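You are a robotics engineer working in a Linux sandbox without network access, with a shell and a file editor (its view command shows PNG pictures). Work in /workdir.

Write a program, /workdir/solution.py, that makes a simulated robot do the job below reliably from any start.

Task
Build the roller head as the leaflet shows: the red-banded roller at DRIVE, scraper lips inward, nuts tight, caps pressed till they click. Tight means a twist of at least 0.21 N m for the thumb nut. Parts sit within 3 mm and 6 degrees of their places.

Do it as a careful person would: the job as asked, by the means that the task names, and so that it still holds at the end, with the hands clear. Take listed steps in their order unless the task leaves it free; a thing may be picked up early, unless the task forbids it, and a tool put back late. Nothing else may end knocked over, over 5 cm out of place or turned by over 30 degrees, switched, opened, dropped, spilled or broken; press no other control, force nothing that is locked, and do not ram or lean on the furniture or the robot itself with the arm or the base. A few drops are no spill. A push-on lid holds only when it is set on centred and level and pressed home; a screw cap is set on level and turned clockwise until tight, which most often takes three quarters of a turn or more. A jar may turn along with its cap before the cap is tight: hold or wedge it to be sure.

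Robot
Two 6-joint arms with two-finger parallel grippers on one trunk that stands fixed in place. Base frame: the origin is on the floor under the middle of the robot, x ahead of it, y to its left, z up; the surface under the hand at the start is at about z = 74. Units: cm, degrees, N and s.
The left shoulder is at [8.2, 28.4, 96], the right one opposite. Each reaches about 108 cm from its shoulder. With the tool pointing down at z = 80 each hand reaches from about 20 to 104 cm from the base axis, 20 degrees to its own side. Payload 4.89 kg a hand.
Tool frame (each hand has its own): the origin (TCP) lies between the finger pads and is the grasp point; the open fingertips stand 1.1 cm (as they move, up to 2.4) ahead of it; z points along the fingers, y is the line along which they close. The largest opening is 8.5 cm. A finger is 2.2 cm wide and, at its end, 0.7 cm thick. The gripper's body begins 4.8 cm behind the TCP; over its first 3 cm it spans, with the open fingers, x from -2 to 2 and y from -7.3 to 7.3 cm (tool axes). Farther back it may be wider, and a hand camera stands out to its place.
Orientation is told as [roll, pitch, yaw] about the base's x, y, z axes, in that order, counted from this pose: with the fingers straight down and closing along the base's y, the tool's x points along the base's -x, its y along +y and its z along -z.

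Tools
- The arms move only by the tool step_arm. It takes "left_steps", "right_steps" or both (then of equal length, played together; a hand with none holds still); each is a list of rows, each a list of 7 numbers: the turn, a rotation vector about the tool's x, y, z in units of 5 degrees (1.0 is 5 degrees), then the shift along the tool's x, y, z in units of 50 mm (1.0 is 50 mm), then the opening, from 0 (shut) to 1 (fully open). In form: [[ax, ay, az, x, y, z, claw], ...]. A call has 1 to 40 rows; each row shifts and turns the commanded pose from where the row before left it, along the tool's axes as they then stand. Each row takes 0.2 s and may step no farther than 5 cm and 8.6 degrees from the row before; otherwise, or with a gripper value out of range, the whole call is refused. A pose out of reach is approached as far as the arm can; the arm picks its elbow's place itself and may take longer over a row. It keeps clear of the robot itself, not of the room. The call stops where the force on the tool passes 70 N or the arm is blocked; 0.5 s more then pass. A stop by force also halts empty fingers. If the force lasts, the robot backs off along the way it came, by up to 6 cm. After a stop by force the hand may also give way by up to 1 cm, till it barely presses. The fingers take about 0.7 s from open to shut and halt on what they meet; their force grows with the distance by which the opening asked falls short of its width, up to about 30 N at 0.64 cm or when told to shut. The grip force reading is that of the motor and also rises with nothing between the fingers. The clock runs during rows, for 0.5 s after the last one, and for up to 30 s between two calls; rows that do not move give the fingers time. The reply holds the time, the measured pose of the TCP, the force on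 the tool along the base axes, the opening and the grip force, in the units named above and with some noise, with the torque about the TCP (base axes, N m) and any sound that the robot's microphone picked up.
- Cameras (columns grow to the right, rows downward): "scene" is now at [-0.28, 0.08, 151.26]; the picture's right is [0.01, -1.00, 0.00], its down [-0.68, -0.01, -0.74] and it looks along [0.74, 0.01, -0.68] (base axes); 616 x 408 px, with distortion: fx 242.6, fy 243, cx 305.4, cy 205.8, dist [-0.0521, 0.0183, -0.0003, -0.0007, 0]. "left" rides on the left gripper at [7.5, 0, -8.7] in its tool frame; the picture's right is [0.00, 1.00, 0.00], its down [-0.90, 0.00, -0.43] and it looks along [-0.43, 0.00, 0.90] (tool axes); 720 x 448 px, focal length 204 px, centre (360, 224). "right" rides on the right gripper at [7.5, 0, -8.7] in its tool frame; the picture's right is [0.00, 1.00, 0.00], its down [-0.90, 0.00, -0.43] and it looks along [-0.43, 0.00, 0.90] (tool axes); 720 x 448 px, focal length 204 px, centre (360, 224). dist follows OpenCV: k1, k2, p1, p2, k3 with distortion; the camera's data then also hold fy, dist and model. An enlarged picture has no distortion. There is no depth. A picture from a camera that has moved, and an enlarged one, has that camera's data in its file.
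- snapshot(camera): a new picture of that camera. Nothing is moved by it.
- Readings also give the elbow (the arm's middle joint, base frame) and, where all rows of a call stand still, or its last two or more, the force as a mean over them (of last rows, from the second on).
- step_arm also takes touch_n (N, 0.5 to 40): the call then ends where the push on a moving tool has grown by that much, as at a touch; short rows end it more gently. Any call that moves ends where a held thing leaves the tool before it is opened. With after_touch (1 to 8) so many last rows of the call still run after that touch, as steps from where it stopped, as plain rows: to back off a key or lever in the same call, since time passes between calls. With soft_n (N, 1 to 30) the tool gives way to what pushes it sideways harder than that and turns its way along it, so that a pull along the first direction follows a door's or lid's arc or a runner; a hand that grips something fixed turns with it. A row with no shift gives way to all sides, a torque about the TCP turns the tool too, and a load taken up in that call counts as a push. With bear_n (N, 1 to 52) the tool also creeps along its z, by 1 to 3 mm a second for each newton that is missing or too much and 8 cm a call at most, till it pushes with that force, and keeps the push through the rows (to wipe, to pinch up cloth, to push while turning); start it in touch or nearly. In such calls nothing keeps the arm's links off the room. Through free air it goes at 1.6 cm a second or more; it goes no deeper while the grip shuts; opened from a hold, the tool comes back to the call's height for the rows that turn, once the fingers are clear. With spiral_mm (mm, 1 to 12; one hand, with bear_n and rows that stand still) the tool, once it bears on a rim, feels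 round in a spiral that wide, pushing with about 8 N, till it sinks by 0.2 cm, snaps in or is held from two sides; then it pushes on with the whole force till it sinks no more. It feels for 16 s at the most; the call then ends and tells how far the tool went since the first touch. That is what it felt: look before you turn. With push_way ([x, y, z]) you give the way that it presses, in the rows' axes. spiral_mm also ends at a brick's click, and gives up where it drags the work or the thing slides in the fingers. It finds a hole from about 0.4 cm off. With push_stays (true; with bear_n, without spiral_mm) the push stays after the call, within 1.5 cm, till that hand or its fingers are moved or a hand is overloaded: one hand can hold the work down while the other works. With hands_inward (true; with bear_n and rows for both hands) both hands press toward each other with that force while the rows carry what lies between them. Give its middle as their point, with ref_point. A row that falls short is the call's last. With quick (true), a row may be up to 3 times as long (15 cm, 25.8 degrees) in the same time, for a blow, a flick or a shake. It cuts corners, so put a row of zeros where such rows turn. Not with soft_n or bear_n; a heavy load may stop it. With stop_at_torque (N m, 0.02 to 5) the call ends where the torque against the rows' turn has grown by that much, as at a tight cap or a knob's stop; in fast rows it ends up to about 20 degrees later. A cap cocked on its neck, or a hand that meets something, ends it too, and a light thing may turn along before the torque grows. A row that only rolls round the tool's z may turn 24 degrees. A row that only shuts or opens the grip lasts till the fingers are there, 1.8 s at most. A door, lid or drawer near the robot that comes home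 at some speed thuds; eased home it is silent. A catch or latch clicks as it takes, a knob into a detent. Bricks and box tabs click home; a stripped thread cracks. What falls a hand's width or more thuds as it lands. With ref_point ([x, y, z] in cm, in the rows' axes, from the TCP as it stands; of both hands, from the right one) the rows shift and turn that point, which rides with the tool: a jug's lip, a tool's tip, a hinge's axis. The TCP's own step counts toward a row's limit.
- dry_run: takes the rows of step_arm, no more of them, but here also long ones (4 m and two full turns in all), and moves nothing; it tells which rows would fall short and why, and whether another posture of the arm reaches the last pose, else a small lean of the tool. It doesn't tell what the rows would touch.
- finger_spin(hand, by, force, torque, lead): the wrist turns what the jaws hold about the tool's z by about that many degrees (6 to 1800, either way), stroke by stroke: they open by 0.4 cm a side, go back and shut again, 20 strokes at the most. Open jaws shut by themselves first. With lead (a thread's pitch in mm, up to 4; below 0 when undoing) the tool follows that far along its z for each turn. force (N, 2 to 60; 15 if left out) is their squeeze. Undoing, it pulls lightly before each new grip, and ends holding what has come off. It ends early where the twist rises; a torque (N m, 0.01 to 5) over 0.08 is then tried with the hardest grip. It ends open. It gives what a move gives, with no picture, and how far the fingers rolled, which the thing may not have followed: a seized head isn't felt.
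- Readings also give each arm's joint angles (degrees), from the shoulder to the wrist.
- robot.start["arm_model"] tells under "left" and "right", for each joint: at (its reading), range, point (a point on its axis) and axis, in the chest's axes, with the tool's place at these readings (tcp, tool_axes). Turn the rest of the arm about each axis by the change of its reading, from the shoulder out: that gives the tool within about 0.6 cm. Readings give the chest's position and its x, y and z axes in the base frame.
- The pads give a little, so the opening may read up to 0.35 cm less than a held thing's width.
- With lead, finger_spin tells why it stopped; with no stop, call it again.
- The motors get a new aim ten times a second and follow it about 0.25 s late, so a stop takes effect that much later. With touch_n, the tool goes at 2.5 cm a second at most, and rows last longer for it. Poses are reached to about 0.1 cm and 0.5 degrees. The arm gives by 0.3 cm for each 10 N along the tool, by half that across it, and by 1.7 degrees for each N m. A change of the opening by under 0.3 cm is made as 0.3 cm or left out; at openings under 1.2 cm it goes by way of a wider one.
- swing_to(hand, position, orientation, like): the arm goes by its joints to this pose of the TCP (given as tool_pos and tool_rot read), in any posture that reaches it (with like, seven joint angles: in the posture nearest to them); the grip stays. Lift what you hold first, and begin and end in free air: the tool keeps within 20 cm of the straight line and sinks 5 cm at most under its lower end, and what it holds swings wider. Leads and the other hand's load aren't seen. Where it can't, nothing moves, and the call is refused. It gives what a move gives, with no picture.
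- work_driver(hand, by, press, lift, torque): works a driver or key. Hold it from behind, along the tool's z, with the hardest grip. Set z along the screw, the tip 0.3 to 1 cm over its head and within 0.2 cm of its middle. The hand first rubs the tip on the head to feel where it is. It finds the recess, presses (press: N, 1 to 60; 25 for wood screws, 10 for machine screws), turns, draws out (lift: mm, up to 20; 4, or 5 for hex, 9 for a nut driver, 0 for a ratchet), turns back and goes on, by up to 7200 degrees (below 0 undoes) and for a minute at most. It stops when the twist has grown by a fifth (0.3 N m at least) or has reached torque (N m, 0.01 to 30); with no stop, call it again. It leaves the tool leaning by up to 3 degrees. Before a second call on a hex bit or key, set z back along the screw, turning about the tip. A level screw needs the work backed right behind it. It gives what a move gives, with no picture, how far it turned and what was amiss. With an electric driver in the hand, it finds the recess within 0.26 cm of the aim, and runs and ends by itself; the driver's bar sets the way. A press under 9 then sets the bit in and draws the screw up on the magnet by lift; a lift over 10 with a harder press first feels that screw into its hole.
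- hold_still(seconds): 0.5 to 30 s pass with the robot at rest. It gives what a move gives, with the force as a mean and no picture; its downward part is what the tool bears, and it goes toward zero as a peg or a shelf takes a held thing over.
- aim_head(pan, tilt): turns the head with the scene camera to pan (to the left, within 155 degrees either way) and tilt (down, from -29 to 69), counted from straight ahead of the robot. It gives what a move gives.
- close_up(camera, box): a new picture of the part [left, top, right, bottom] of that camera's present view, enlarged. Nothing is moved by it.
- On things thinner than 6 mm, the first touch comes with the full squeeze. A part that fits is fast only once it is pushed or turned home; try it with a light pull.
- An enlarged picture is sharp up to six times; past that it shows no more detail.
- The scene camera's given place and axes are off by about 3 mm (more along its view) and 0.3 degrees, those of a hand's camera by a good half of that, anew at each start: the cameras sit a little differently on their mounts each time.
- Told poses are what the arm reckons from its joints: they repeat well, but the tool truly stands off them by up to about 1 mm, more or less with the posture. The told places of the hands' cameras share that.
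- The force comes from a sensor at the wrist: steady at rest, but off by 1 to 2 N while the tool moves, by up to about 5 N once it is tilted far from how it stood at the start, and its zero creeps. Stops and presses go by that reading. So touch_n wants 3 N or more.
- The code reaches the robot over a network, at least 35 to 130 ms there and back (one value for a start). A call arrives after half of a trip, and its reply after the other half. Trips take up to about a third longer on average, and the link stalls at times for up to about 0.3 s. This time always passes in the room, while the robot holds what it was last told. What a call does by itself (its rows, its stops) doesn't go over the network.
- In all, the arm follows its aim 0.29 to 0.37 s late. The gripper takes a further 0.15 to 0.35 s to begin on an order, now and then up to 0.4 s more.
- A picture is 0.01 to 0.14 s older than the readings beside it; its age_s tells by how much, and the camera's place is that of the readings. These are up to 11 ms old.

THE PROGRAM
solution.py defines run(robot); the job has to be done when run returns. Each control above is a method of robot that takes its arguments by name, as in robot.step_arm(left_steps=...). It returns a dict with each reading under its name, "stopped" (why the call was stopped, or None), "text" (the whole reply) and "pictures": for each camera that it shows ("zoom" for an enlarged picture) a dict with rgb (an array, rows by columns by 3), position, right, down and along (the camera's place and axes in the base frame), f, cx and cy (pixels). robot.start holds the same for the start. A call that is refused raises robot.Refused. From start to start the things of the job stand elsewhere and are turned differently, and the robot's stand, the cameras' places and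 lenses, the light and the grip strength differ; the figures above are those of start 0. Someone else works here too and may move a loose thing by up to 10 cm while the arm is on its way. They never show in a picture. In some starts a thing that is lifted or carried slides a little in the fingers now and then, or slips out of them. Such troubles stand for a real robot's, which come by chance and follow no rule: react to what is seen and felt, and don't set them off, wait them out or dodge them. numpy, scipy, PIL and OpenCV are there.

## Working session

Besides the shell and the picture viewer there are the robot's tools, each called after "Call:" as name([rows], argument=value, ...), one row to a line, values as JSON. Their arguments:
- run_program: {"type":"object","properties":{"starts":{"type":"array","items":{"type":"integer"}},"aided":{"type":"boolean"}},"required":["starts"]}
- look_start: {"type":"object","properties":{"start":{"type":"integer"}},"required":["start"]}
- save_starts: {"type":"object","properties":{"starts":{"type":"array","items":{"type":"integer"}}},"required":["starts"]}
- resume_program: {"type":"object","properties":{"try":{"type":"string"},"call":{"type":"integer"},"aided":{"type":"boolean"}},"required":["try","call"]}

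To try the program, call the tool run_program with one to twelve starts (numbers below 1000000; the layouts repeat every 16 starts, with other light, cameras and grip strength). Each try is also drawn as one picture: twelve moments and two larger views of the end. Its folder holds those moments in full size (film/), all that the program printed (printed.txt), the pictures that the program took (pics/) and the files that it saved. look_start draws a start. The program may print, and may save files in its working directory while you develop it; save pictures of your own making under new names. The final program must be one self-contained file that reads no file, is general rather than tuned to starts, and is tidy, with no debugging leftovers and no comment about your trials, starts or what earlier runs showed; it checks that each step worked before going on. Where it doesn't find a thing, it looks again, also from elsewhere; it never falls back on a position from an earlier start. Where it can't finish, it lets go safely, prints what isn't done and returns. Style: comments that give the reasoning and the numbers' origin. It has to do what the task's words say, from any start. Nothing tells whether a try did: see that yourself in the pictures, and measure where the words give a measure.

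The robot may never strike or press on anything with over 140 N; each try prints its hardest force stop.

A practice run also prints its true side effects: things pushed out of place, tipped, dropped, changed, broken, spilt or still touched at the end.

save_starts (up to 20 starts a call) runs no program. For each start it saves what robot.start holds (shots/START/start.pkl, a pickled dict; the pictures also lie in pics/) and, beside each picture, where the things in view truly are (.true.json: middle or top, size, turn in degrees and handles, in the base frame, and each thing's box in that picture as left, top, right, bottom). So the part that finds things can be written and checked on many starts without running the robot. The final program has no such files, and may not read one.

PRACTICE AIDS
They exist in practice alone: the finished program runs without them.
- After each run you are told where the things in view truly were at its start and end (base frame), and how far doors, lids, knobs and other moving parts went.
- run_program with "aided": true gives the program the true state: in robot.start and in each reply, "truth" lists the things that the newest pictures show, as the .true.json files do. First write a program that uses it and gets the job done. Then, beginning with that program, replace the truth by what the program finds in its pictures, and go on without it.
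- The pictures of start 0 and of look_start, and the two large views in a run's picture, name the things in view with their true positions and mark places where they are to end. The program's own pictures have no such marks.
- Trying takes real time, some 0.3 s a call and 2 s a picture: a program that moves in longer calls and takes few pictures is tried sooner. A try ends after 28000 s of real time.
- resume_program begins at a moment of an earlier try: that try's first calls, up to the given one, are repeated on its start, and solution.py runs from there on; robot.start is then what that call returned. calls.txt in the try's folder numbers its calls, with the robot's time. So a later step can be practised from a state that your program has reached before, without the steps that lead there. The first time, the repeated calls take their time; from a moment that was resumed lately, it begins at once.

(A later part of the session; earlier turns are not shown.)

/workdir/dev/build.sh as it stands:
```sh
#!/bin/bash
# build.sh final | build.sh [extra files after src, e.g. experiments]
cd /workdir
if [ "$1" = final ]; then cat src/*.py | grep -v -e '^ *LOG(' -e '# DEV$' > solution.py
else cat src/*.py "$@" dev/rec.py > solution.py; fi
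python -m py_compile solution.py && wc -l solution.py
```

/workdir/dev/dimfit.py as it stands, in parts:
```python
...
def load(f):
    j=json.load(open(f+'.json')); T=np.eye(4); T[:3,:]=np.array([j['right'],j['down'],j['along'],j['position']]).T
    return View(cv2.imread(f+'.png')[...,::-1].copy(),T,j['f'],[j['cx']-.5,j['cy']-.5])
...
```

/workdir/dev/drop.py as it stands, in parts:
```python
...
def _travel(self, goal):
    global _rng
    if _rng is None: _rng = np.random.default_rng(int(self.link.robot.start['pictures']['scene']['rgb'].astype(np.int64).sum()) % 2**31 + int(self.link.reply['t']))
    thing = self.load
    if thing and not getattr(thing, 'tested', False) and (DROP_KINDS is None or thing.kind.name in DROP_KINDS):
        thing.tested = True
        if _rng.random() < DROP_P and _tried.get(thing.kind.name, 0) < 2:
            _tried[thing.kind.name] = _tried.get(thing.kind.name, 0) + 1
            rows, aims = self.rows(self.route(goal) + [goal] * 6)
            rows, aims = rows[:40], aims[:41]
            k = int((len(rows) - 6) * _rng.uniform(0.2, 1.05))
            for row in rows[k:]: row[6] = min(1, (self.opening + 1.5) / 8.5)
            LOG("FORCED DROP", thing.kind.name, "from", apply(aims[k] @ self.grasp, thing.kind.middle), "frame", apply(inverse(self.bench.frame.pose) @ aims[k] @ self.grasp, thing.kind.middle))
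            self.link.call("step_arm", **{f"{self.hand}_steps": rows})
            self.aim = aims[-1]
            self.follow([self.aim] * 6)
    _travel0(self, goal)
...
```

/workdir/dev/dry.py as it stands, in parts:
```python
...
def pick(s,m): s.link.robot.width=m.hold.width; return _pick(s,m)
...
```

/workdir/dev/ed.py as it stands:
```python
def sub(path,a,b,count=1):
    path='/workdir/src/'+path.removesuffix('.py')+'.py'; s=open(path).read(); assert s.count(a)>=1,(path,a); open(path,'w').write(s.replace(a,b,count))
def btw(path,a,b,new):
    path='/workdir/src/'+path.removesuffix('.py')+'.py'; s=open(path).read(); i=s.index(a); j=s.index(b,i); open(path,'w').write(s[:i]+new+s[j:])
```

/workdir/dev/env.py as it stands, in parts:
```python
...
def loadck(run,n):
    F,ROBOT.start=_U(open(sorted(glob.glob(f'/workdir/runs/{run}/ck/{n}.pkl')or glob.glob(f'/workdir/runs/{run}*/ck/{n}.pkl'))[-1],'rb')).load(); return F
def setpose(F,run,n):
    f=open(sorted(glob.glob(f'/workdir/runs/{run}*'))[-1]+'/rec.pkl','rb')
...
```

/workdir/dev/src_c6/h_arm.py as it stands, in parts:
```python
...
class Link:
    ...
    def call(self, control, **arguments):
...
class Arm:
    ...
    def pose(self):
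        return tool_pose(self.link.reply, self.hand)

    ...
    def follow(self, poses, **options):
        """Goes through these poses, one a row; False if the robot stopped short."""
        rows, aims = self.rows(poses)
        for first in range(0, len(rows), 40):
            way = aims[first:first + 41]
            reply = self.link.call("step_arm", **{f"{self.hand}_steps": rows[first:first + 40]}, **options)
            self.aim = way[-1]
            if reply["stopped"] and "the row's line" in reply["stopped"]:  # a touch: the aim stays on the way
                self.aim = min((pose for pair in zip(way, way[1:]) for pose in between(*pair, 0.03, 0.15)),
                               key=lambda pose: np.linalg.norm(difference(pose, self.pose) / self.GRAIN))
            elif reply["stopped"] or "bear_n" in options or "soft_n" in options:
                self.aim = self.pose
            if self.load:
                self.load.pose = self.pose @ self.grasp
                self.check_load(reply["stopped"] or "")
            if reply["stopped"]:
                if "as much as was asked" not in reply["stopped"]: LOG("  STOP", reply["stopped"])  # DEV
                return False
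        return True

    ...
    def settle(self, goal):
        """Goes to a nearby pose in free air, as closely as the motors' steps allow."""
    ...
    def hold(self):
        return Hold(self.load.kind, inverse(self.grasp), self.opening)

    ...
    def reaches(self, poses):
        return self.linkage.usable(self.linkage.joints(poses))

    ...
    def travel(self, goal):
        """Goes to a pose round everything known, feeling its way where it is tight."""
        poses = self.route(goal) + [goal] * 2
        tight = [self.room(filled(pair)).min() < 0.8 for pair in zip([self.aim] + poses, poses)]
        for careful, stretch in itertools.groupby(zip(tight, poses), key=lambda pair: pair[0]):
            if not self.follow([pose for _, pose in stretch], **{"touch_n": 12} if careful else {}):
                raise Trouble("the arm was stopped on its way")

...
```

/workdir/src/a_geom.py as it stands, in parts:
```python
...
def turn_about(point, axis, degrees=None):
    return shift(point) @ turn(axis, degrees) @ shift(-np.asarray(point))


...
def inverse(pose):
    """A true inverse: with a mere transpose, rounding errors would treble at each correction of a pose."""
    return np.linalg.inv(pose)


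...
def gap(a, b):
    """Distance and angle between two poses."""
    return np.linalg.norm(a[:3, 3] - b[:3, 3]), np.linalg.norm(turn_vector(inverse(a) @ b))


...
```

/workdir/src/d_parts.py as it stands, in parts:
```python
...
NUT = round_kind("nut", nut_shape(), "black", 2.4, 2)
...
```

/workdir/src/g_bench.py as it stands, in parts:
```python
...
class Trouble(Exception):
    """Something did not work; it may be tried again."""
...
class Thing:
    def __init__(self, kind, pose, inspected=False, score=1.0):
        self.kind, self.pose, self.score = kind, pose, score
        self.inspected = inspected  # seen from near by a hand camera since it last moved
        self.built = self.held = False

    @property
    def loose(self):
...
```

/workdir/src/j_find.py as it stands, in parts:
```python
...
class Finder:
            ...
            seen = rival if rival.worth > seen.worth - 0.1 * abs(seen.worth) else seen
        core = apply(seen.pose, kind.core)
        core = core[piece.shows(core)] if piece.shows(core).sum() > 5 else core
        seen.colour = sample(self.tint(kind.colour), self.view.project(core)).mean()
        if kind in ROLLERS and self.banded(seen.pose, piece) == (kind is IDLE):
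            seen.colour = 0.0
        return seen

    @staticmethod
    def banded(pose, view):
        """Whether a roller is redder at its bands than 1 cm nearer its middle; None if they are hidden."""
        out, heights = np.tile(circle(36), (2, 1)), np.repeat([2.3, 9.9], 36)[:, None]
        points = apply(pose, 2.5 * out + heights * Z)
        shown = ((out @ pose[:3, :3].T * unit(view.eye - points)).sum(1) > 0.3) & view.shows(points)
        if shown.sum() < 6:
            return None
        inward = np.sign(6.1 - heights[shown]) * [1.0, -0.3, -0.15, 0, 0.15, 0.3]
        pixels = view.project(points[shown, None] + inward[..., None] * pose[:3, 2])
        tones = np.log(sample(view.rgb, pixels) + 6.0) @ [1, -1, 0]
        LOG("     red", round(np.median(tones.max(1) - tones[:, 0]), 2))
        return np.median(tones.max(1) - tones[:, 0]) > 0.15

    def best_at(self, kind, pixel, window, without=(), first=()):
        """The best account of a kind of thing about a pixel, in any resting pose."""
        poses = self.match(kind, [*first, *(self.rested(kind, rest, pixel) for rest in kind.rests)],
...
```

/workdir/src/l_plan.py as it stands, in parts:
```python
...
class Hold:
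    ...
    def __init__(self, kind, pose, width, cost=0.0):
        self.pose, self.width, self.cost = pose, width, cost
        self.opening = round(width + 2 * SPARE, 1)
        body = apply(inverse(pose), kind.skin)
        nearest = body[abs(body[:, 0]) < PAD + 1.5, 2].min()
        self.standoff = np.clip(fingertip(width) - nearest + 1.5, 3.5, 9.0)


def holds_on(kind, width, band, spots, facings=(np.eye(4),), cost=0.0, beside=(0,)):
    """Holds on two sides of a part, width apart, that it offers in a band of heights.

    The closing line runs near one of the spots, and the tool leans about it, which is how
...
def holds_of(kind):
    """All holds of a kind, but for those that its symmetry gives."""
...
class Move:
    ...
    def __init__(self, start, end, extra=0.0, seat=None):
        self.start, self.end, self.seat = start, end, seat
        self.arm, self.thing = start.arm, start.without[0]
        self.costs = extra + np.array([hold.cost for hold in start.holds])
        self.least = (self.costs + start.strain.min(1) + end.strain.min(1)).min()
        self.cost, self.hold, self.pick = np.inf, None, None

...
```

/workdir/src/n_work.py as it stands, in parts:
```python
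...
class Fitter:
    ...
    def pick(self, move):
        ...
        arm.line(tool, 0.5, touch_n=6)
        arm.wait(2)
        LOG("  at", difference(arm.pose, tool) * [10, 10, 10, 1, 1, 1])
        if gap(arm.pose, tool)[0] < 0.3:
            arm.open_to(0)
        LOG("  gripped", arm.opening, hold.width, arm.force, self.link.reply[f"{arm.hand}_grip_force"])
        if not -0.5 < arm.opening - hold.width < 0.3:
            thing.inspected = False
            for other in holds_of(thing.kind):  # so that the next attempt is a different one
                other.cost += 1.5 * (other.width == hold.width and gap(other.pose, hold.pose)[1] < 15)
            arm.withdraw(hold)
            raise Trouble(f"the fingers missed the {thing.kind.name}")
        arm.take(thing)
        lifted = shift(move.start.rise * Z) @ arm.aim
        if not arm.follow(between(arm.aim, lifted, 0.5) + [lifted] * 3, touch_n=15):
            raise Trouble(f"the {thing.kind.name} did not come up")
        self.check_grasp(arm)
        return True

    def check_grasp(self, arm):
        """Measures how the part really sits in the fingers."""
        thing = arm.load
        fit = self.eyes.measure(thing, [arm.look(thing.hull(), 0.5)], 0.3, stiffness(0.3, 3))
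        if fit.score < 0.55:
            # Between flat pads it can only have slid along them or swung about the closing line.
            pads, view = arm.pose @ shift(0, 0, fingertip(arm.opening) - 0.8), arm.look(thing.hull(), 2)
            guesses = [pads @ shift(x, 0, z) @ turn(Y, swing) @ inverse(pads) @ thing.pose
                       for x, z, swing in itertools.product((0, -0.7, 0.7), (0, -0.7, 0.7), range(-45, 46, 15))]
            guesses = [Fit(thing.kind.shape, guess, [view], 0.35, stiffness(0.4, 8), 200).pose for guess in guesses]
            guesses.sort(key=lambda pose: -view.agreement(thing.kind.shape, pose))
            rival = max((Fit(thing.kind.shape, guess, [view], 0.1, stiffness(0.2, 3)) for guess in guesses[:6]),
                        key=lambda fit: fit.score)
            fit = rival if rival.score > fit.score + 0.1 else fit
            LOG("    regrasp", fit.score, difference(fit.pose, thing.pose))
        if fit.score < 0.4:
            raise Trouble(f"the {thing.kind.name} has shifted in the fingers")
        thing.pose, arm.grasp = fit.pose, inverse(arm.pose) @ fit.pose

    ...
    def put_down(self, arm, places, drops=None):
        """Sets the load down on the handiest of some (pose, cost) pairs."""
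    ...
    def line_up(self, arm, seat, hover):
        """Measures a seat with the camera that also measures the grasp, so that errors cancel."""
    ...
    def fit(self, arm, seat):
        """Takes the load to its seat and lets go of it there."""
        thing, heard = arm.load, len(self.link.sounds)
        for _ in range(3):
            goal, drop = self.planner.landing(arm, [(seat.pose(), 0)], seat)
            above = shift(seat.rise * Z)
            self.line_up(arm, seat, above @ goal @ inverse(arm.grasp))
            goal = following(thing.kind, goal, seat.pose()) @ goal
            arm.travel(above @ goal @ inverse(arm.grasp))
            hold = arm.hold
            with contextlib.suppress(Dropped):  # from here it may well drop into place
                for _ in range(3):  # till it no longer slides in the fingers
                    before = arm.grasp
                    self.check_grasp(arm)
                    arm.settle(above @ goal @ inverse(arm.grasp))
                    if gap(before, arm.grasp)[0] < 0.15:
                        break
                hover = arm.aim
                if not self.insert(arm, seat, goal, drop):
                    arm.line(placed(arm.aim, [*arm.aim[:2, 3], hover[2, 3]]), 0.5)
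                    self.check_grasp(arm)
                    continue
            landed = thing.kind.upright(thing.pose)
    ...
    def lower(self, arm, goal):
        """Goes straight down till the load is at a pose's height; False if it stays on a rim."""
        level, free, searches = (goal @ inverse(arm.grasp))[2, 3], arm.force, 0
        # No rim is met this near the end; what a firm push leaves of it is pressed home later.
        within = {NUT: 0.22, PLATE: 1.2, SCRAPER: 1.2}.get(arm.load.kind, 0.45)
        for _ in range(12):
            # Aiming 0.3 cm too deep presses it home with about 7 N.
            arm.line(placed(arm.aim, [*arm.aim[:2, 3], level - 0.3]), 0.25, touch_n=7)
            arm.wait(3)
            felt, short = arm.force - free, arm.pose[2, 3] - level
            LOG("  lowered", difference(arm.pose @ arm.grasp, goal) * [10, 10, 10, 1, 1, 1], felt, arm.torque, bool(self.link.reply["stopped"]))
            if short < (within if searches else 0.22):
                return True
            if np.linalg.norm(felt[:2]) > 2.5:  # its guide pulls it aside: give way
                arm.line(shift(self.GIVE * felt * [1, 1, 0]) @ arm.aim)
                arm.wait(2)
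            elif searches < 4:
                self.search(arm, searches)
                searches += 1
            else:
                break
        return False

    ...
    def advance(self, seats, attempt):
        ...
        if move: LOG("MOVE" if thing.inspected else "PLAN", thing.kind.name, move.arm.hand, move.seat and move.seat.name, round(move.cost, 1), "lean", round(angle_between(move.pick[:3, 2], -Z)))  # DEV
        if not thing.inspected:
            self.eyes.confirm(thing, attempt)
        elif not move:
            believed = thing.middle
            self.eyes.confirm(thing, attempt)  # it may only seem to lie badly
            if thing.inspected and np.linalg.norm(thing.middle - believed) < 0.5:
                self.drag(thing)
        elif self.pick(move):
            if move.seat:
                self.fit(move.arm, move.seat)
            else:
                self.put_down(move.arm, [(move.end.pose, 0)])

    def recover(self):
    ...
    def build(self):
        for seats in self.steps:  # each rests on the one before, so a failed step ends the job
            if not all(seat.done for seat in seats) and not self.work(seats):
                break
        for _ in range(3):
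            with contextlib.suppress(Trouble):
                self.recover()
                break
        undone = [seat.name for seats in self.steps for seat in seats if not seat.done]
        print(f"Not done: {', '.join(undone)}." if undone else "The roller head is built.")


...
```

```bash
cd /workdir; export OPENBLAS_NUM_THREADS=1; cat > /tmp/e.py <<'EOF'
exec(open('/workdir/dev/ed.py').read())
sub('h_arm','''            if self.load:
                self.load.pose = self.pose @ self.grasp
''','''            elif np.greater(gap(self.aim, self.pose), (4, 12)).any():  # far more than it lags
                self.aim = self.pose
                raise Trouble("the arm did not follow its aim")
            if self.load:
                self.load.pose = self.pose @ self.grasp
''')
# per-thing failures
sub('n_work','''            for other in holds_of(thing.kind):  # so that the next attempt is a different one
                other.cost += 1.5 * (other.width == hold.width and gap(other.pose, hold.pose)[1] < 15)
''','')
sub('g_bench','''        self.built = self.held = False
''','''        self.built = self.held = False
        self.failed = []  # holds that did not bring it to its seat
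''')
sub('l_plan','''        self.costs = extra + np.array([hold.cost for hold in start.holds])
''','''        # A hold like one that has failed is dearer, so that the next attempt is a different one.
        self.costs = extra + np.array([hold.cost + 2 * sum(map(hold.resembles, self.thing.failed)) for hold in start.holds])
''')
sub('l_plan','''3.5, 9.0)

''','''3.5, 9.0)

    def resembles(self, other):
        return self.width == other.width and self.pose[:3, 2] @ other.pose[:3, 2] > 0.97

''')
sub('n_work','''        elif self.pick(move):
            if move.seat:
                self.fit(move.arm, move.seat)
            else:
                self.put_down(move.arm, [(move.end.pose, 0)])
''','''        else:
            self.carry_out(move)

    def carry_out(self, move):
        try:
            if not self.pick(move):
                return
            if move.seat:
                self.fit(move.arm, move.seat)
            else:
                self.put_down(move.arm, [(move.end.pose, 0)])
        except Trouble:
            move.thing.failed.append(move.hold)
            raise
''')
# eased hover
sub('l_plan','''    @staticmethod
    def drops(kind):''','''    @staticmethod
    def hover(arm, pose):
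        """The tool's pose that holds the load so, or within 3 degrees of it at the end of the reach."""
        across = np.cross(pose[:3, 3] - arm.linkage.base, Z)
        tools = np.array([turn_about(pose[:3, 3], across, lean) @ pose @ inverse(arm.grasp) for lean in range(4)])
        return tools[arm.reaches(tools).argmax()]

    @staticmethod
    def drops(kind):''')
sub('n_work','self.line_up(arm, seat, above @ goal @ inverse(arm.grasp))','self.line_up(arm, seat, self.planner.hover(arm, above @ goal))')
sub('n_work','arm.travel(above @ goal @ inverse(arm.grasp))','arm.travel(self.planner.hover(arm, above @ goal))')
sub('n_work','arm.settle(above @ goal @ inverse(arm.grasp))','arm.settle(self.planner.hover(arm, above @ goal))')
sub('n_work','''level, free, searches = (goal @ inverse(arm.grasp))[2, 3], arm.force, 0''','''level, free, searches = (arm.aim + goal - arm.aim @ arm.grasp)[2, 3], arm.force, 0''')
sub('n_work','''        if fit.score < 0.4:
            raise Trouble(f"the {thing.kind.name} has shifted''','''        if fit.score < (0.27 if thing.kind is NUT else 0.4):  # black between black fingers shows few edges
            raise Trouble(f"the {thing.kind.name} has shifted''')
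s=open('/workdir/dev/drop.py').read()
s=s.replace('''self.link.call("step_arm", **{f"{self.hand}_steps": rows})
            self.aim = aims[-1]''','''r = self.link.call("step_arm", **{f"{self.hand}_steps": rows})
            self.aim = self.pose if r["stopped"] else aims[-1]''')
open('/workdir/dev/drop.py','w').write(s)
s=open('/workdir/dev/env.py').read()
s=s.replace("; return F\n","\n    for t in F.bench.things: t.__dict__.setdefault('failed',[])\n    return F\n")
open('/workdir/dev/env.py','w').write(s)
EOF
python /tmp/e.py; (python dev/dry.py 0 1 3 6  > /tmp/d1.txt 2>&1 &  python dev/dry.py 7 13 14  > /tmp/d2.txt 2>&1; wait); cat /tmp/d1.txt /tmp/d2.txt | paste - - | sed 's/The roller head is //' | cut -c1-220; dev/build.sh dev/drop.py; rm -rf runs/01[0-8]*/rec.pkl runs/01[0-8]*/pics
```

```text
== 0 built.	   t435 cpu18 slow5 troubles 0 [] ['0/240', '0/240']
== 1 built.	   t437 cpu38 slow4 troubles 0 ['idle roller:12.8 relay'] ['0/240', '10/152']
== 3 built.	   t445 cpu13 slow3 troubles 0 ['drive roller:2.3 relay', 'scraper:0.2 relay'] ['0/240', '10/168']
== 6 built.	   t425 cpu21 slow4 troubles 0 ['scraper:0.3 relay', 'scraper:10.7', 'bush:7.5'] ['10/136', '10/64']
== 7 built.	   t457 cpu39 slow3 troubles 0 ['idle roller:3.4 relay', 'idle roller:10.2', 'scraper:8.7'] ['0/240', '0/240']
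== 13 built.	   t511 cpu20 slow4 troubles 0 ['idle roller:1.6 relay', 'idle roller:7.8', 'plate:28.5 relay', 'bush:8.1 relay', 'gear:7.5'] ['0/240', '20/72']
== 14 built.	   t470 cpu16 slow2 troubles 0 ['bush:10.8 relay', 'bush:5.5 relay', 'green cap:12.9'] ['0/240', '20/112']
2814 solution.py
```

Call:
run_program(starts=[96,98,99,103,108,102,104,107], aided=true)

```text
start 96: the program ran to its end; ended at 1101 s after 607 calls; force stops 0; side effects: head plate on the floor; picture: runs/023_start96/film.png
truly, at the start (base frame, cm): roller head frame middle [83.6, 3.6, 81.3], turned -92.0 degrees; bronze bush middle [74.9, 47.8, 74.9], turned -94.0 degrees; bronze bush middle [76.9, 16.8, 74.9], turned -173.0 degrees; bronze bush middle [78.1, 38.8, 75.7], turned 80.0 degrees; bronze bush middle [69.4, 28.9, 74.9], turned -98.0 degrees; idle roller middle [90.1, 44.8, 82.3], turned 27.0 degrees; roller scraper middle [84.2, 39.6, 79.6], turned -90.0 degrees; nylon gear middle [70.9, 4.6, 74.7], turned 125.0 degrees; drive roller middle [101.7, 35.9, 82.2], turned 124.0 degrees; roller scraper middle [83.8, 34.2, 79.6], turned 28.0 degrees; nylon gear middle [85.2, -25.8, 75.5], turned -80.0 degrees; bearing plate middle [93.7, -24.5, 76.3], turned -90.0 degrees; chain sprocket middle [83.8, -44.3, 74.7], turned 35.0 degrees; thumb nut middle [78.7, -14.6, 75.6], turned -32.0 degrees; green shaft cap middle [68.8, -24.3, 74.7], turned 66.0 degrees; thumb nut middle [75.5, -5.0, 74.8], turned 2.0 degrees
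truly, at the end (base frame, cm): roller head frame middle [83.6, 3.6, 81.3], turned -92.0 degrees; bronze bush middle [74.9, 47.8, 74.9], turned -94.0 degrees; bronze bush middle [83.7, 6.2, 76.1], turned 132.0 degrees; bronze bush middle [78.1, 38.8, 75.7], turned 80.0 degrees; bronze bush middle [83.4, 1.0, 76.1], turned -130.0 degrees; idle roller middle [83.7, 6.2, 82.9], turned -17.0 degrees; roller scraper middle [83.3, -3.5, 81.0], turned 87.0 degrees; nylon gear middle [70.9, 4.6, 74.7], turned 125.0 degrees; drive roller middle [83.4, 1.0, 83.6], turned 103.0 degrees; roller scraper middle [83.9, 10.8, 81.0], turned -92.0 degrees; nylon gear middle [85.2, -25.8, 75.5], turned -80.0 degrees; bearing plate middle [38.6, 2.0, 0.5], turned 52.0 degrees; chain sprocket middle [83.8, -44.3, 74.7], turned 35.0 degrees; thumb nut middle [78.5, -14.6, 75.6], turned -32.0 degrees; green shaft cap middle [68.8, -24.3, 74.7], turned 66.0 degrees; thumb nut middle [75.5, -5.0, 74.8], turned 2.0 degrees
Trouble: the bush slipped out of the fingers.
Trouble: the scraper slipped out of the fingers.
Trouble: the plate slipped out of the fingers.
Trouble: no plate is to be seen.
Not done: plate, bush at the DRIVE end, bush at the IDLE end, nut at the DRIVE end, nut at the IDLE end, gear at the IDLE end, gear at the DRIVE end, sprocket at the DRIVE end, red cap at the DRIVE end, green cap at the IDLE end.

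start 98: the program ran to its end; ended at 1646 s after 936 calls; force stops 0; side effects: none; picture: runs/023_start98/film.png
truly, at the start (base frame, cm): roller head frame middle [76.6, 0.1, 81.3], turned 151.0 degrees; bronze bush middle [77.2, 37.0, 75.7], turned -96.0 degrees; bronze bush middle [98.4, 30.7, 74.9], turned -111.0 degrees; bronze bush middle [76.4, 21.1, 75.7], turned -143.0 degrees; bronze bush middle [64.2, 32.9, 74.9], turned 7.0 degrees; idle roller middle [95.7, 41.6, 81.5], turned -109.0 degrees; roller scraper middle [79.3, 44.4, 78.8], turned 22.0 degrees; nylon gear middle [89.3, -51.1, 74.7], turned 154.0 degrees; drive roller middle [97.2, 15.6, 76.5], turned -173.0 degrees; roller scraper middle [75.7, 31.3, 79.6], turned 89.0 degrees; nylon gear middle [78.2, -34.4, 75.5], turned -11.0 degrees; bearing plate middle [88.7, -29.5, 76.3], turned -90.0 degrees; chain sprocket middle [69.5, -40.0, 75.5], turned 9.0 degrees; thumb nut middle [72.8, -12.2, 74.8], turned 37.0 degrees; green shaft cap middle [64.0, -30.7, 74.7], turned 102.0 degrees; thumb nut middle [62.6, -22.7, 74.8], turned -53.0 degrees
truly, at the end (base frame, cm): roller head frame middle [76.6, 0.0, 81.3], turned 152.0 degrees; bronze bush middle [74.3, 1.3, 87.1], turned -82.0 degrees; bronze bush middle [78.9, -1.2, 87.1], turned -140.0 degrees; bronze bush middle [74.3, 1.3, 76.1], turned -171.0 degrees; bronze bush middle [78.9, -1.2, 76.1], turned 63.0 degrees; idle roller middle [78.9, -1.2, 82.9], turned -134.0 degrees; roller scraper middle [82.9, -3.4, 81.0], turned 151.0 degrees; nylon gear middle [74.3, 1.3, 88.7], turned 130.0 degrees; drive roller middle [74.3, 1.3, 83.6], turned 126.0 degrees; roller scraper middle [70.4, 3.4, 81.0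], turned -29.0 degrees; nylon gear middle [78.9, -1.2, 88.7], turned -44.0 degrees; bearing plate middle [76.6, 0.0, 86.7], turned -29.0 degrees; chain sprocket middle [74.3, 1.3, 90.1], turned 35.0 degrees; thumb nut middle [83.6, -3.8, 88.0], turned -4.0 degrees; green shaft cap middle [78.9, -1.2, 90.2], turned 101.0 degrees; thumb nut middle [69.5, 3.9, 88.0], turned -62.0 degrees
Trouble: the bush slipped out of the fingers.
Trouble: the drive roller slipped out of the fingers.
Trouble: the scraper slipped out of the fingers.
Trouble: the nut slipped out of the fingers.
The roller head is built.

start 99: the program ran to its end; ended at 1799 s after 1046 calls; force stops 0; side effects: none; picture: runs/023_start99/film.png
truly, at the start (base frame, cm): roller head frame middle [80.7, -12.8, 81.3], turned -176.0 degrees; bronze bush middle [64.3, -1.0, 74.9], turned 52.0 degrees; bronze bush middle [76.2, 5.5, 75.7], turned -68.0 degrees; bronze bush middle [73.1, 18.9, 75.7], turned 120.0 degrees; bronze bush middle [80.3, 32.2, 74.9], turned 101.0 degrees; idle roller middle [97.4, 16.9, 81.5], turned 180.0 degrees; roller scraper middle [85.4, 28.5, 79.6], turned -78.0 degrees; nylon gear middle [92.5, -24.2, 75.1], turned 115.0 degrees; drive roller middle [93.0, -7.0, 76.5], turned -166.0 degrees; roller scraper middle [84.5, 13.1, 79.6], turned 113.0 degrees; nylon gear middle [81.0, -40.9, 75.5], turned -75.0 degrees; bearing plate middle [88.7, -39.5, 76.3], turned -90.0 degrees; chain sprocket middle [83.9, -55.3, 74.7], turned 160.0 degrees; thumb nut middle [65.3, -21.4, 74.8], turned 174.0 degrees; green shaft cap middle [73.5, -41.1, 75.5], turned 18.0 degrees; thumb nut middle [64.5, -32.2, 74.8], turned -66.0 degrees
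truly, at the end (base frame, cm): roller head frame middle [80.7, -12.8, 81.3], turned -176.0 degrees; bronze bush middle [83.3, -12.6, 76.1], turned 69.0 degrees; bronze bush middle [78.1, -12.9, 76.1], turned -65.0 degrees; bronze bush middle [78.1, -12.9, 87.1], turned 117.0 degrees; bronze bush middle [83.2, -12.6, 87.1], turned 78.0 degrees; idle roller middle [83.3, -12.6, 82.9], turned 153.0 degrees; roller scraper middle [73.6, -13.2, 81.0], turned 3.0 degrees; nylon gear middle [83.3, -12.6, 88.7], turned 63.0 degrees; drive roller middle [78.1, -12.9, 83.6], turned 19.0 degrees; roller scraper middle [87.8, -12.3, 81.0], turned -177.0 degrees; nylon gear middle [78.1, -12.9, 88.7], turned -158.0 degrees; bearing plate middle [80.6, -12.7, 86.7], turned 4.0 degrees; chain sprocket middle [78.1, -12.9, 90.1], turned 108.0 degrees; thumb nut middle [72.7, -13.3, 88.0], turned 166.0 degrees; green shaft cap middle [83.3, -12.6, 90.2], turned 36.0 degrees; thumb nut middle [88.7, -12.3, 88.0], turned -68.0 degrees
Trouble: the idle roller has shifted in the fingers.
Trouble: the scraper slipped out of the fingers.
Trouble: the plate slipped out of the fingers.
Trouble: the bush slipped out of the fingers.
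Trouble: the gear slipped out of the fingers.
The roller head is built.

start 103: the program ran to its end; ended at 2102 s after 951 calls; force stops 0; side effects: none; picture: runs/023_start103/film.png
truly, at the start (base frame, cm): roller head frame middle [81.7, -3.8, 81.3], turned -89.0 degrees; bronze bush middle [64.2, 13.2, 74.9], turned 39.0 degrees; bronze bush middle [96.0, 3.4, 74.9], turned 83.0 degrees; bronze bush middle [66.4, 35.9, 74.9], turned -36.0 degrees; bronze bush middle [65.3, 24.1, 74.9], turned 87.0 degrees; idle roller middle [106.9, 39.3, 76.5], turned -58.0 degrees; roller scraper middle [86.3, 34.7, 79.6], turned 83.0 degrees; nylon gear middle [69.7, 0.9, 74.7], turned 116.0 degrees; drive roller middle [101.7, 30.1, 76.5], turned 20.0 degrees; roller scraper middle [78.7, 27.7, 79.6], turned -143.0 degrees; nylon gear middle [79.1, -37.7, 75.5], turned -88.0 degrees; bearing plate middle [89.1, -36.9, 76.3], turned -88.0 degrees; chain sprocket middle [71.1, -51.3, 75.3], turned -26.0 degrees; thumb nut middle [68.5, -10.1, 74.8], turned -179.0 degrees; green shaft cap middle [62.0, -31.1, 74.7], turned 75.0 degrees; thumb nut middle [70.5, -34.7, 75.6], turned -88.0 degrees
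truly, at the end (base frame, cm): roller head frame middle [81.7, -3.8, 81.3], turned -89.0 degrees; bronze bush middle [81.6, -1.2, 76.1], turned 41.0 degrees; bronze bush middle [81.6, -1.2, 87.1], turned -156.0 degrees; bronze bush middle [88.2, -0.5, 74.9], turned 59.0 degrees; idle roller middle [81.6, -1.3, 82.9], turned -30.0 degrees; roller scraper middle [81.8, -11.0, 81.0], turned 89.0 degrees; nylon gear middle [69.7, 0.9, 74.7], turned 116.0 degrees; drive roller middle [81.7, -6.5, 83.6], turned -134.0 degrees; roller scraper middle [81.6, 3.3, 81.0], turned -89.0 degrees; nylon gear middle [79.1, -37.7, 75.5], turned -88.0 degrees; bearing plate middle [81.6, -3.8, 86.7], turned 91.0 degrees; chain sprocket middle [71.1, -51.3, 75.3], turned -26.0 degrees; thumb nut middle [68.5, -10.1, 74.8], turned -179.0 degrees; green shaft cap middle [62.0, -31.1, 74.7], turned 75.0 degrees; thumb nut middle [70.5, -34.7, 75.6], turned -88.0 degrees; red shaft cap middle [64.4, -49.1, 74.7], turned -175.0 degrees
Trouble: the bush slipped out of the fingers.
Trouble: the drive roller has shifted in the fingers.
Trouble: no way to get at the bush.
Trouble: a place cannot be looked at from near.
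Not done: bush at the DRIVE end, nut at the DRIVE end, nut at the IDLE end, gear at the IDLE end, gear at the DRIVE end, sprocket at the DRIVE end, red cap at the DRIVE end, green cap at the IDLE end.

start 108: the program ran to its end; ended at 2658 s after 1196 calls; force stops 0; side effects: none; picture: runs/023_start108/film.png
truly, at the start (base frame, cm): roller head frame middle [84.5, 7.9, 81.3], turned -158.0 degrees; bronze bush middle [72.7, 21.0, 74.9], turned -154.0 degrees; bronze bush middle [96.2, 56.1, 74.9], turned -113.0 degrees; bronze bush middle [69.7, 28.8, 74.9], turned 69.0 degrees; bronze bush middle [78.6, 57.8, 74.9], turned 67.0 degrees; idle roller middle [101.5, 43.8, 81.5], turned 81.0 degrees; roller scraper middle [90.3, 56.4, 75.9], turned -13.0 degrees; nylon gear middle [101.4, -22.7, 75.1], turned -96.0 degrees; drive roller middle [94.8, 28.6, 83.0], turned -26.0 degrees; roller scraper middle [87.7, 39.8, 79.6], turned -4.0 degrees; nylon gear middle [81.4, -22.8, 75.5], turned 115.0 degrees; bearing plate middle [93.7, -19.5, 76.3], turned -90.0 degrees; chain sprocket middle [83.7, -12.5, 75.5], turned 34.0 degrees; thumb nut middle [69.7, -1.1, 74.8], turned 49.0 degrees; green shaft cap middle [70.4, -24.4, 74.7], turned -46.0 degrees; thumb nut middle [71.4, -19.8, 75.1], turned 161.0 degrees
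truly, at the end (base frame, cm): roller head frame middle [84.5, 7.9, 81.3], turned -158.0 degrees; bronze bush middle [82.0, 6.9, 76.1], turned -162.0 degrees; bronze bush middle [86.9, 8.9, 76.1], turned 45.0 degrees; bronze bush middle [82.1, 6.9, 87.1], turned 29.0 degrees; idle roller middle [86.9, 8.9, 82.9], turned 97.0 degrees; roller scraper middle [91.1, 10.5, 81.0], turned -158.0 degrees; nylon gear middle [82.1, 6.9, 88.7], turned -43.0 degrees; drive roller middle [82.1, 6.9, 83.6], turned -38.0 degrees; roller scraper middle [77.9, 5.2, 81.0], turned 22.0 degrees; nylon gear middle [86.9, 8.9, 88.7], turned 102.0 degrees; bearing plate middle [84.5, 7.9, 86.7], turned -157.0 degrees; chain sprocket middle [87.1, 2.6, 75.2], turned 97.0 degrees; thumb nut middle [77.1, 4.8, 88.0], turned 28.0 degrees; green shaft cap middle [70.4, -24.4, 74.7], turned -46.0 degrees; thumb nut middle [91.9, 10.9, 88.0], turned -84.0 degrees; red shaft cap middle [73.4, -30.3, 75.5], turned 25.0 degrees
Trouble: the bush slipped out of the fingers.
Trouble: the gear slipped out of the fingers.
Trouble: the sprocket slipped out of the fingers.
Not done: sprocket at the DRIVE end, red cap at the DRIVE end, green cap at the IDLE end.

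start 102: the program ran to its end; ended at 2472 s after 1466 calls; force stops 0; side effects: none; picture: runs/023_start102/film.png
truly, at the start (base frame, cm): roller head frame middle [90.1, -8.2, 81.3], turned -59.0 degrees; bronze bush middle [98.0, 38.4, 74.9], turned 14.0 degrees; bronze bush middle [69.1, 12.1, 74.9], turned 22.0 degrees; bronze bush middle [70.5, 19.9, 74.9], turned 93.0 degrees; idle roller middle [94.2, 29.0, 82.5], turned -90.0 degrees; roller scraper middle [82.6, 36.4, 79.6], turned 59.0 degrees; nylon gear middle [74.9, 2.9, 74.7], turned -130.0 degrees; drive roller middle [103.6, 25.8, 82.2], turned -93.0 degrees; roller scraper middle [84.2, 18.6, 79.6], turned -90.0 degrees; nylon gear middle [84.7, -31.5, 75.5], turned 33.0 degrees; bearing plate middle [93.7, -34.5, 76.3], turned -90.0 degrees; chain sprocket middle [86.7, -49.7, 74.7], turned 90.0 degrees; thumb nut middle [74.7, -8.7, 74.8], turned 98.0 degrees; green shaft cap middle [76.3, -37.2, 75.5], turned -169.0 degrees; thumb nut middle [76.9, -28.1, 75.6], turned -48.0 degrees; red shaft cap middle [69.1, -44.8, 74.7], turned -155.0 degrees
truly, at the end (base frame, cm): roller head frame middle [90.1, -8.2, 81.3], turned -59.0 degrees; bronze bush middle [88.8, -6.0, 87.1], turned -61.0 degrees; bronze bush middle [91.4, -10.4, 76.1], turned 8.0 degrees; bronze bush middle [88.8, -5.9, 76.1], turned 141.0 degrees; idle roller middle [88.8, -6.0, 82.9], turned -119.0 degrees; roller scraper middle [86.5, -2.1, 81.0], turned -59.0 degrees; nylon gear middle [88.8, -6.0, 88.7], turned 151.0 degrees; drive roller middle [91.4, -10.5, 83.6], turned -129.0 degrees; roller scraper middle [93.7, -14.3, 81.0], turned 121.0 degrees; nylon gear middle [91.4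, -10.5, 88.7], turned 54.0 degrees; bearing plate middle [90.1, -8.2, 86.7], turned 120.0 degrees; chain sprocket middle [91.4, -10.5, 90.1], turned 50.0 degrees; thumb nut middle [86.0, -1.3, 88.0], turned 103.0 degrees; green shaft cap middle [91.0, -14.2, 87.9], turned -141.0 degrees; thumb nut middle [94.2, -15.1, 88.0], turned -28.0 degrees; red shaft cap middle [91.4, -10.5, 91.6], turned -120.0 degrees
Trouble: the drive roller has shifted in the fingers.
Trouble: the scraper slipped out of the fingers.
Trouble: the fingers missed the gear.
Trouble: the green cap slipped out of the fingers.
Trouble: no green cap is to be seen.
Not done: green cap at the IDLE end.

start 104: the program ran to its end; ended at 2129 s after 1197 calls; force stops 0; side effects: none; picture: runs/023_start104/film.png
truly, at the start (base frame, cm): roller head frame middle [86.7, -5.5, 81.3], turned -90.0 degrees; bronze bush middle [71.6, -1.4, 74.9], turned -138.0 degrees; bronze bush middle [96.1, 20.3, 75.7], turned -59.0 degrees; bronze bush middle [73.3, -8.5, 74.9], turned -24.0 degrees; bronze bush middle [94.2, 33.7, 75.7], turned -42.0 degrees; idle roller middle [103.5, 24.7, 81.5], turned -87.0 degrees; roller scraper middle [85.2, 34.6, 79.6], turned -58.0 degrees; nylon gear middle [70.6, -16.1, 74.7], turned 107.0 degrees; drive roller middle [95.4, 11.0, 82.2], turned -41.0 degrees; roller scraper middle [86.7, 21.3, 79.6], turned -79.0 degrees; nylon gear middle [84.2, -34.3, 75.5], turned 36.0 degrees; bearing plate middle [95.2, -37.5, 76.3], turned -86.0 degrees; chain sprocket middle [97.1, -8.2, 74.7], turned -128.0 degrees; thumb nut middle [78.8, -19.9, 74.8], turned -129.0 degrees; green shaft cap middle [80.8, -43.3, 75.5], turned 173.0 degrees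; thumb nut middle [69.1, -34.5, 74.8], turned -6.0 degrees
truly, at the end (base frame, cm): roller head frame middle [86.7, -5.5, 81.3], turned -90.0 degrees; bronze bush middle [86.7, -2.9, 76.1], turned 139.0 degrees; bronze bush middle [86.7, -8.1, 76.1], turned -6.0 degrees; bronze bush middle [86.7, -8.1, 87.1], turned -102.0 degrees; idle roller middle [86.7, -3.0, 82.9], turned -90.0 degrees; roller scraper middle [86.7, -12.6, 81.0], turned 90.0 degrees; nylon gear middle [86.7, -8.1, 88.7], turned -57.0 degrees; drive roller middle [86.7, -8.1, 83.6], turned -60.0 degrees; roller scraper middle [86.7, 1.7, 81.0], turned -90.0 degrees; nylon gear middle [86.7, -3.0, 88.7], turned 0.0 degrees; bearing plate middle [86.7, -5.6, 86.7], turned 90.0 degrees; chain sprocket middle [86.7, -8.1, 90.1], turned 119.0 degrees; thumb nut middle [86.7, -13.5, 88.0], turned -142.0 degrees; green shaft cap middle [86.7, -3.0, 90.2], turned -154.0 degrees; thumb nut middle [86.7, 2.5, 88.0], turned 12.0 degrees; red shaft cap middle [86.7, -8.1, 91.6], turned -84.0 degrees
Trouble: the bush slipped out of the fingers.
Trouble: the scraper slipped out of the fingers.
Trouble: the gear slipped out of the fingers.
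Trouble: the red cap slipped out of the fingers.
The roller head is built.

start 107: the program ran to its end; ended at 2181 s after 1201 calls; force stops 0; side effects: none; picture: runs/023_start107/film.png
truly, at the start (base frame, cm): roller head frame middle [84.3, 1.1, 81.3], turned -8.0 degrees; bronze bush middle [73.6, 43.2, 75.7], turned 38.0 degrees; bronze bush middle [88.7, 33.0, 75.7], turned -130.0 degrees; bronze bush middle [98.8, 29.8, 74.9], turned 118.0 degrees; idle roller middle [98.9, 39.0, 81.5], turned 43.0 degrees; roller scraper middle [80.7, 43.7, 79.6], turned -134.0 degrees; nylon gear middle [76.1, -40.0, 75.1], turned 82.0 degrees; drive roller middle [83.7, 15.4, 76.7], turned 134.0 degrees; roller scraper middle [79.2, 28.6, 79.6], turned -90.0 degrees; nylon gear middle [79.8, -28.8, 75.5], turned 60.0 degrees; bearing plate middle [88.7, -24.5, 76.3], turned -90.0 degrees; chain sprocket middle [68.6, -4.9, 74.7], turned 147.0 degrees; thumb nut middle [80.4, -10.1, 74.8], turned -121.0 degrees; green shaft cap middle [68.2, -25.6, 75.5], turned -124.0 degrees; thumb nut middle [63.0, -13.3, 74.8], turned -92.0 degrees; red shaft cap middle [63.3, -32.4, 74.7], turned -34.0 degrees
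truly, at the end (base frame, cm): roller head frame middle [84.3, 1.1, 81.3], turned -8.0 degrees; bronze bush middle [86.8, 0.8, 76.1], turned -30.0 degrees; bronze bush middle [81.7, 1.5, 87.1], turned 6.0 degrees; bronze bush middle [86.8, 0.8, 87.1], turned 146.0 degrees; idle roller middle [81.7, 1.5, 82.9], turned 23.0 degrees; roller scraper middle [91.3, 0.2, 81.0], turned 172.0 degrees; nylon gear middle [86.8, 0.8, 88.7], turned -160.0 degrees; drive roller middle [86.8, 0.8, 83.6], turned 22.0 degrees; roller scraper middle [77.2, 2.1, 81.0], turned -8.0 degrees; nylon gear middle [81.7, 1.5, 88.7], turned 23.0 degrees; bearing plate middle [84.3, 1.2, 86.7], turned 173.0 degrees; chain sprocket middle [86.8, 0.8, 90.1], turned 112.0 degrees; thumb nut middle [76.3, 2.2, 88.0], turned -173.0 degrees; green shaft cap middle [81.7, 1.5, 90.2], turned -100.0 degrees; thumb nut middle [92.2, 0.0, 88.0], turned -78.0 degrees; red shaft cap middle [86.8, 0.8, 91.6], turned 123.0 degrees
Trouble: the bush slipped out of the fingers.
Trouble: the plate slipped out of the fingers.
Trouble: the sprocket slipped out of the fingers.
Trouble: a place cannot be looked at from near.
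Trouble: the red cap slipped out of the fingers.
The roller head is built.
```

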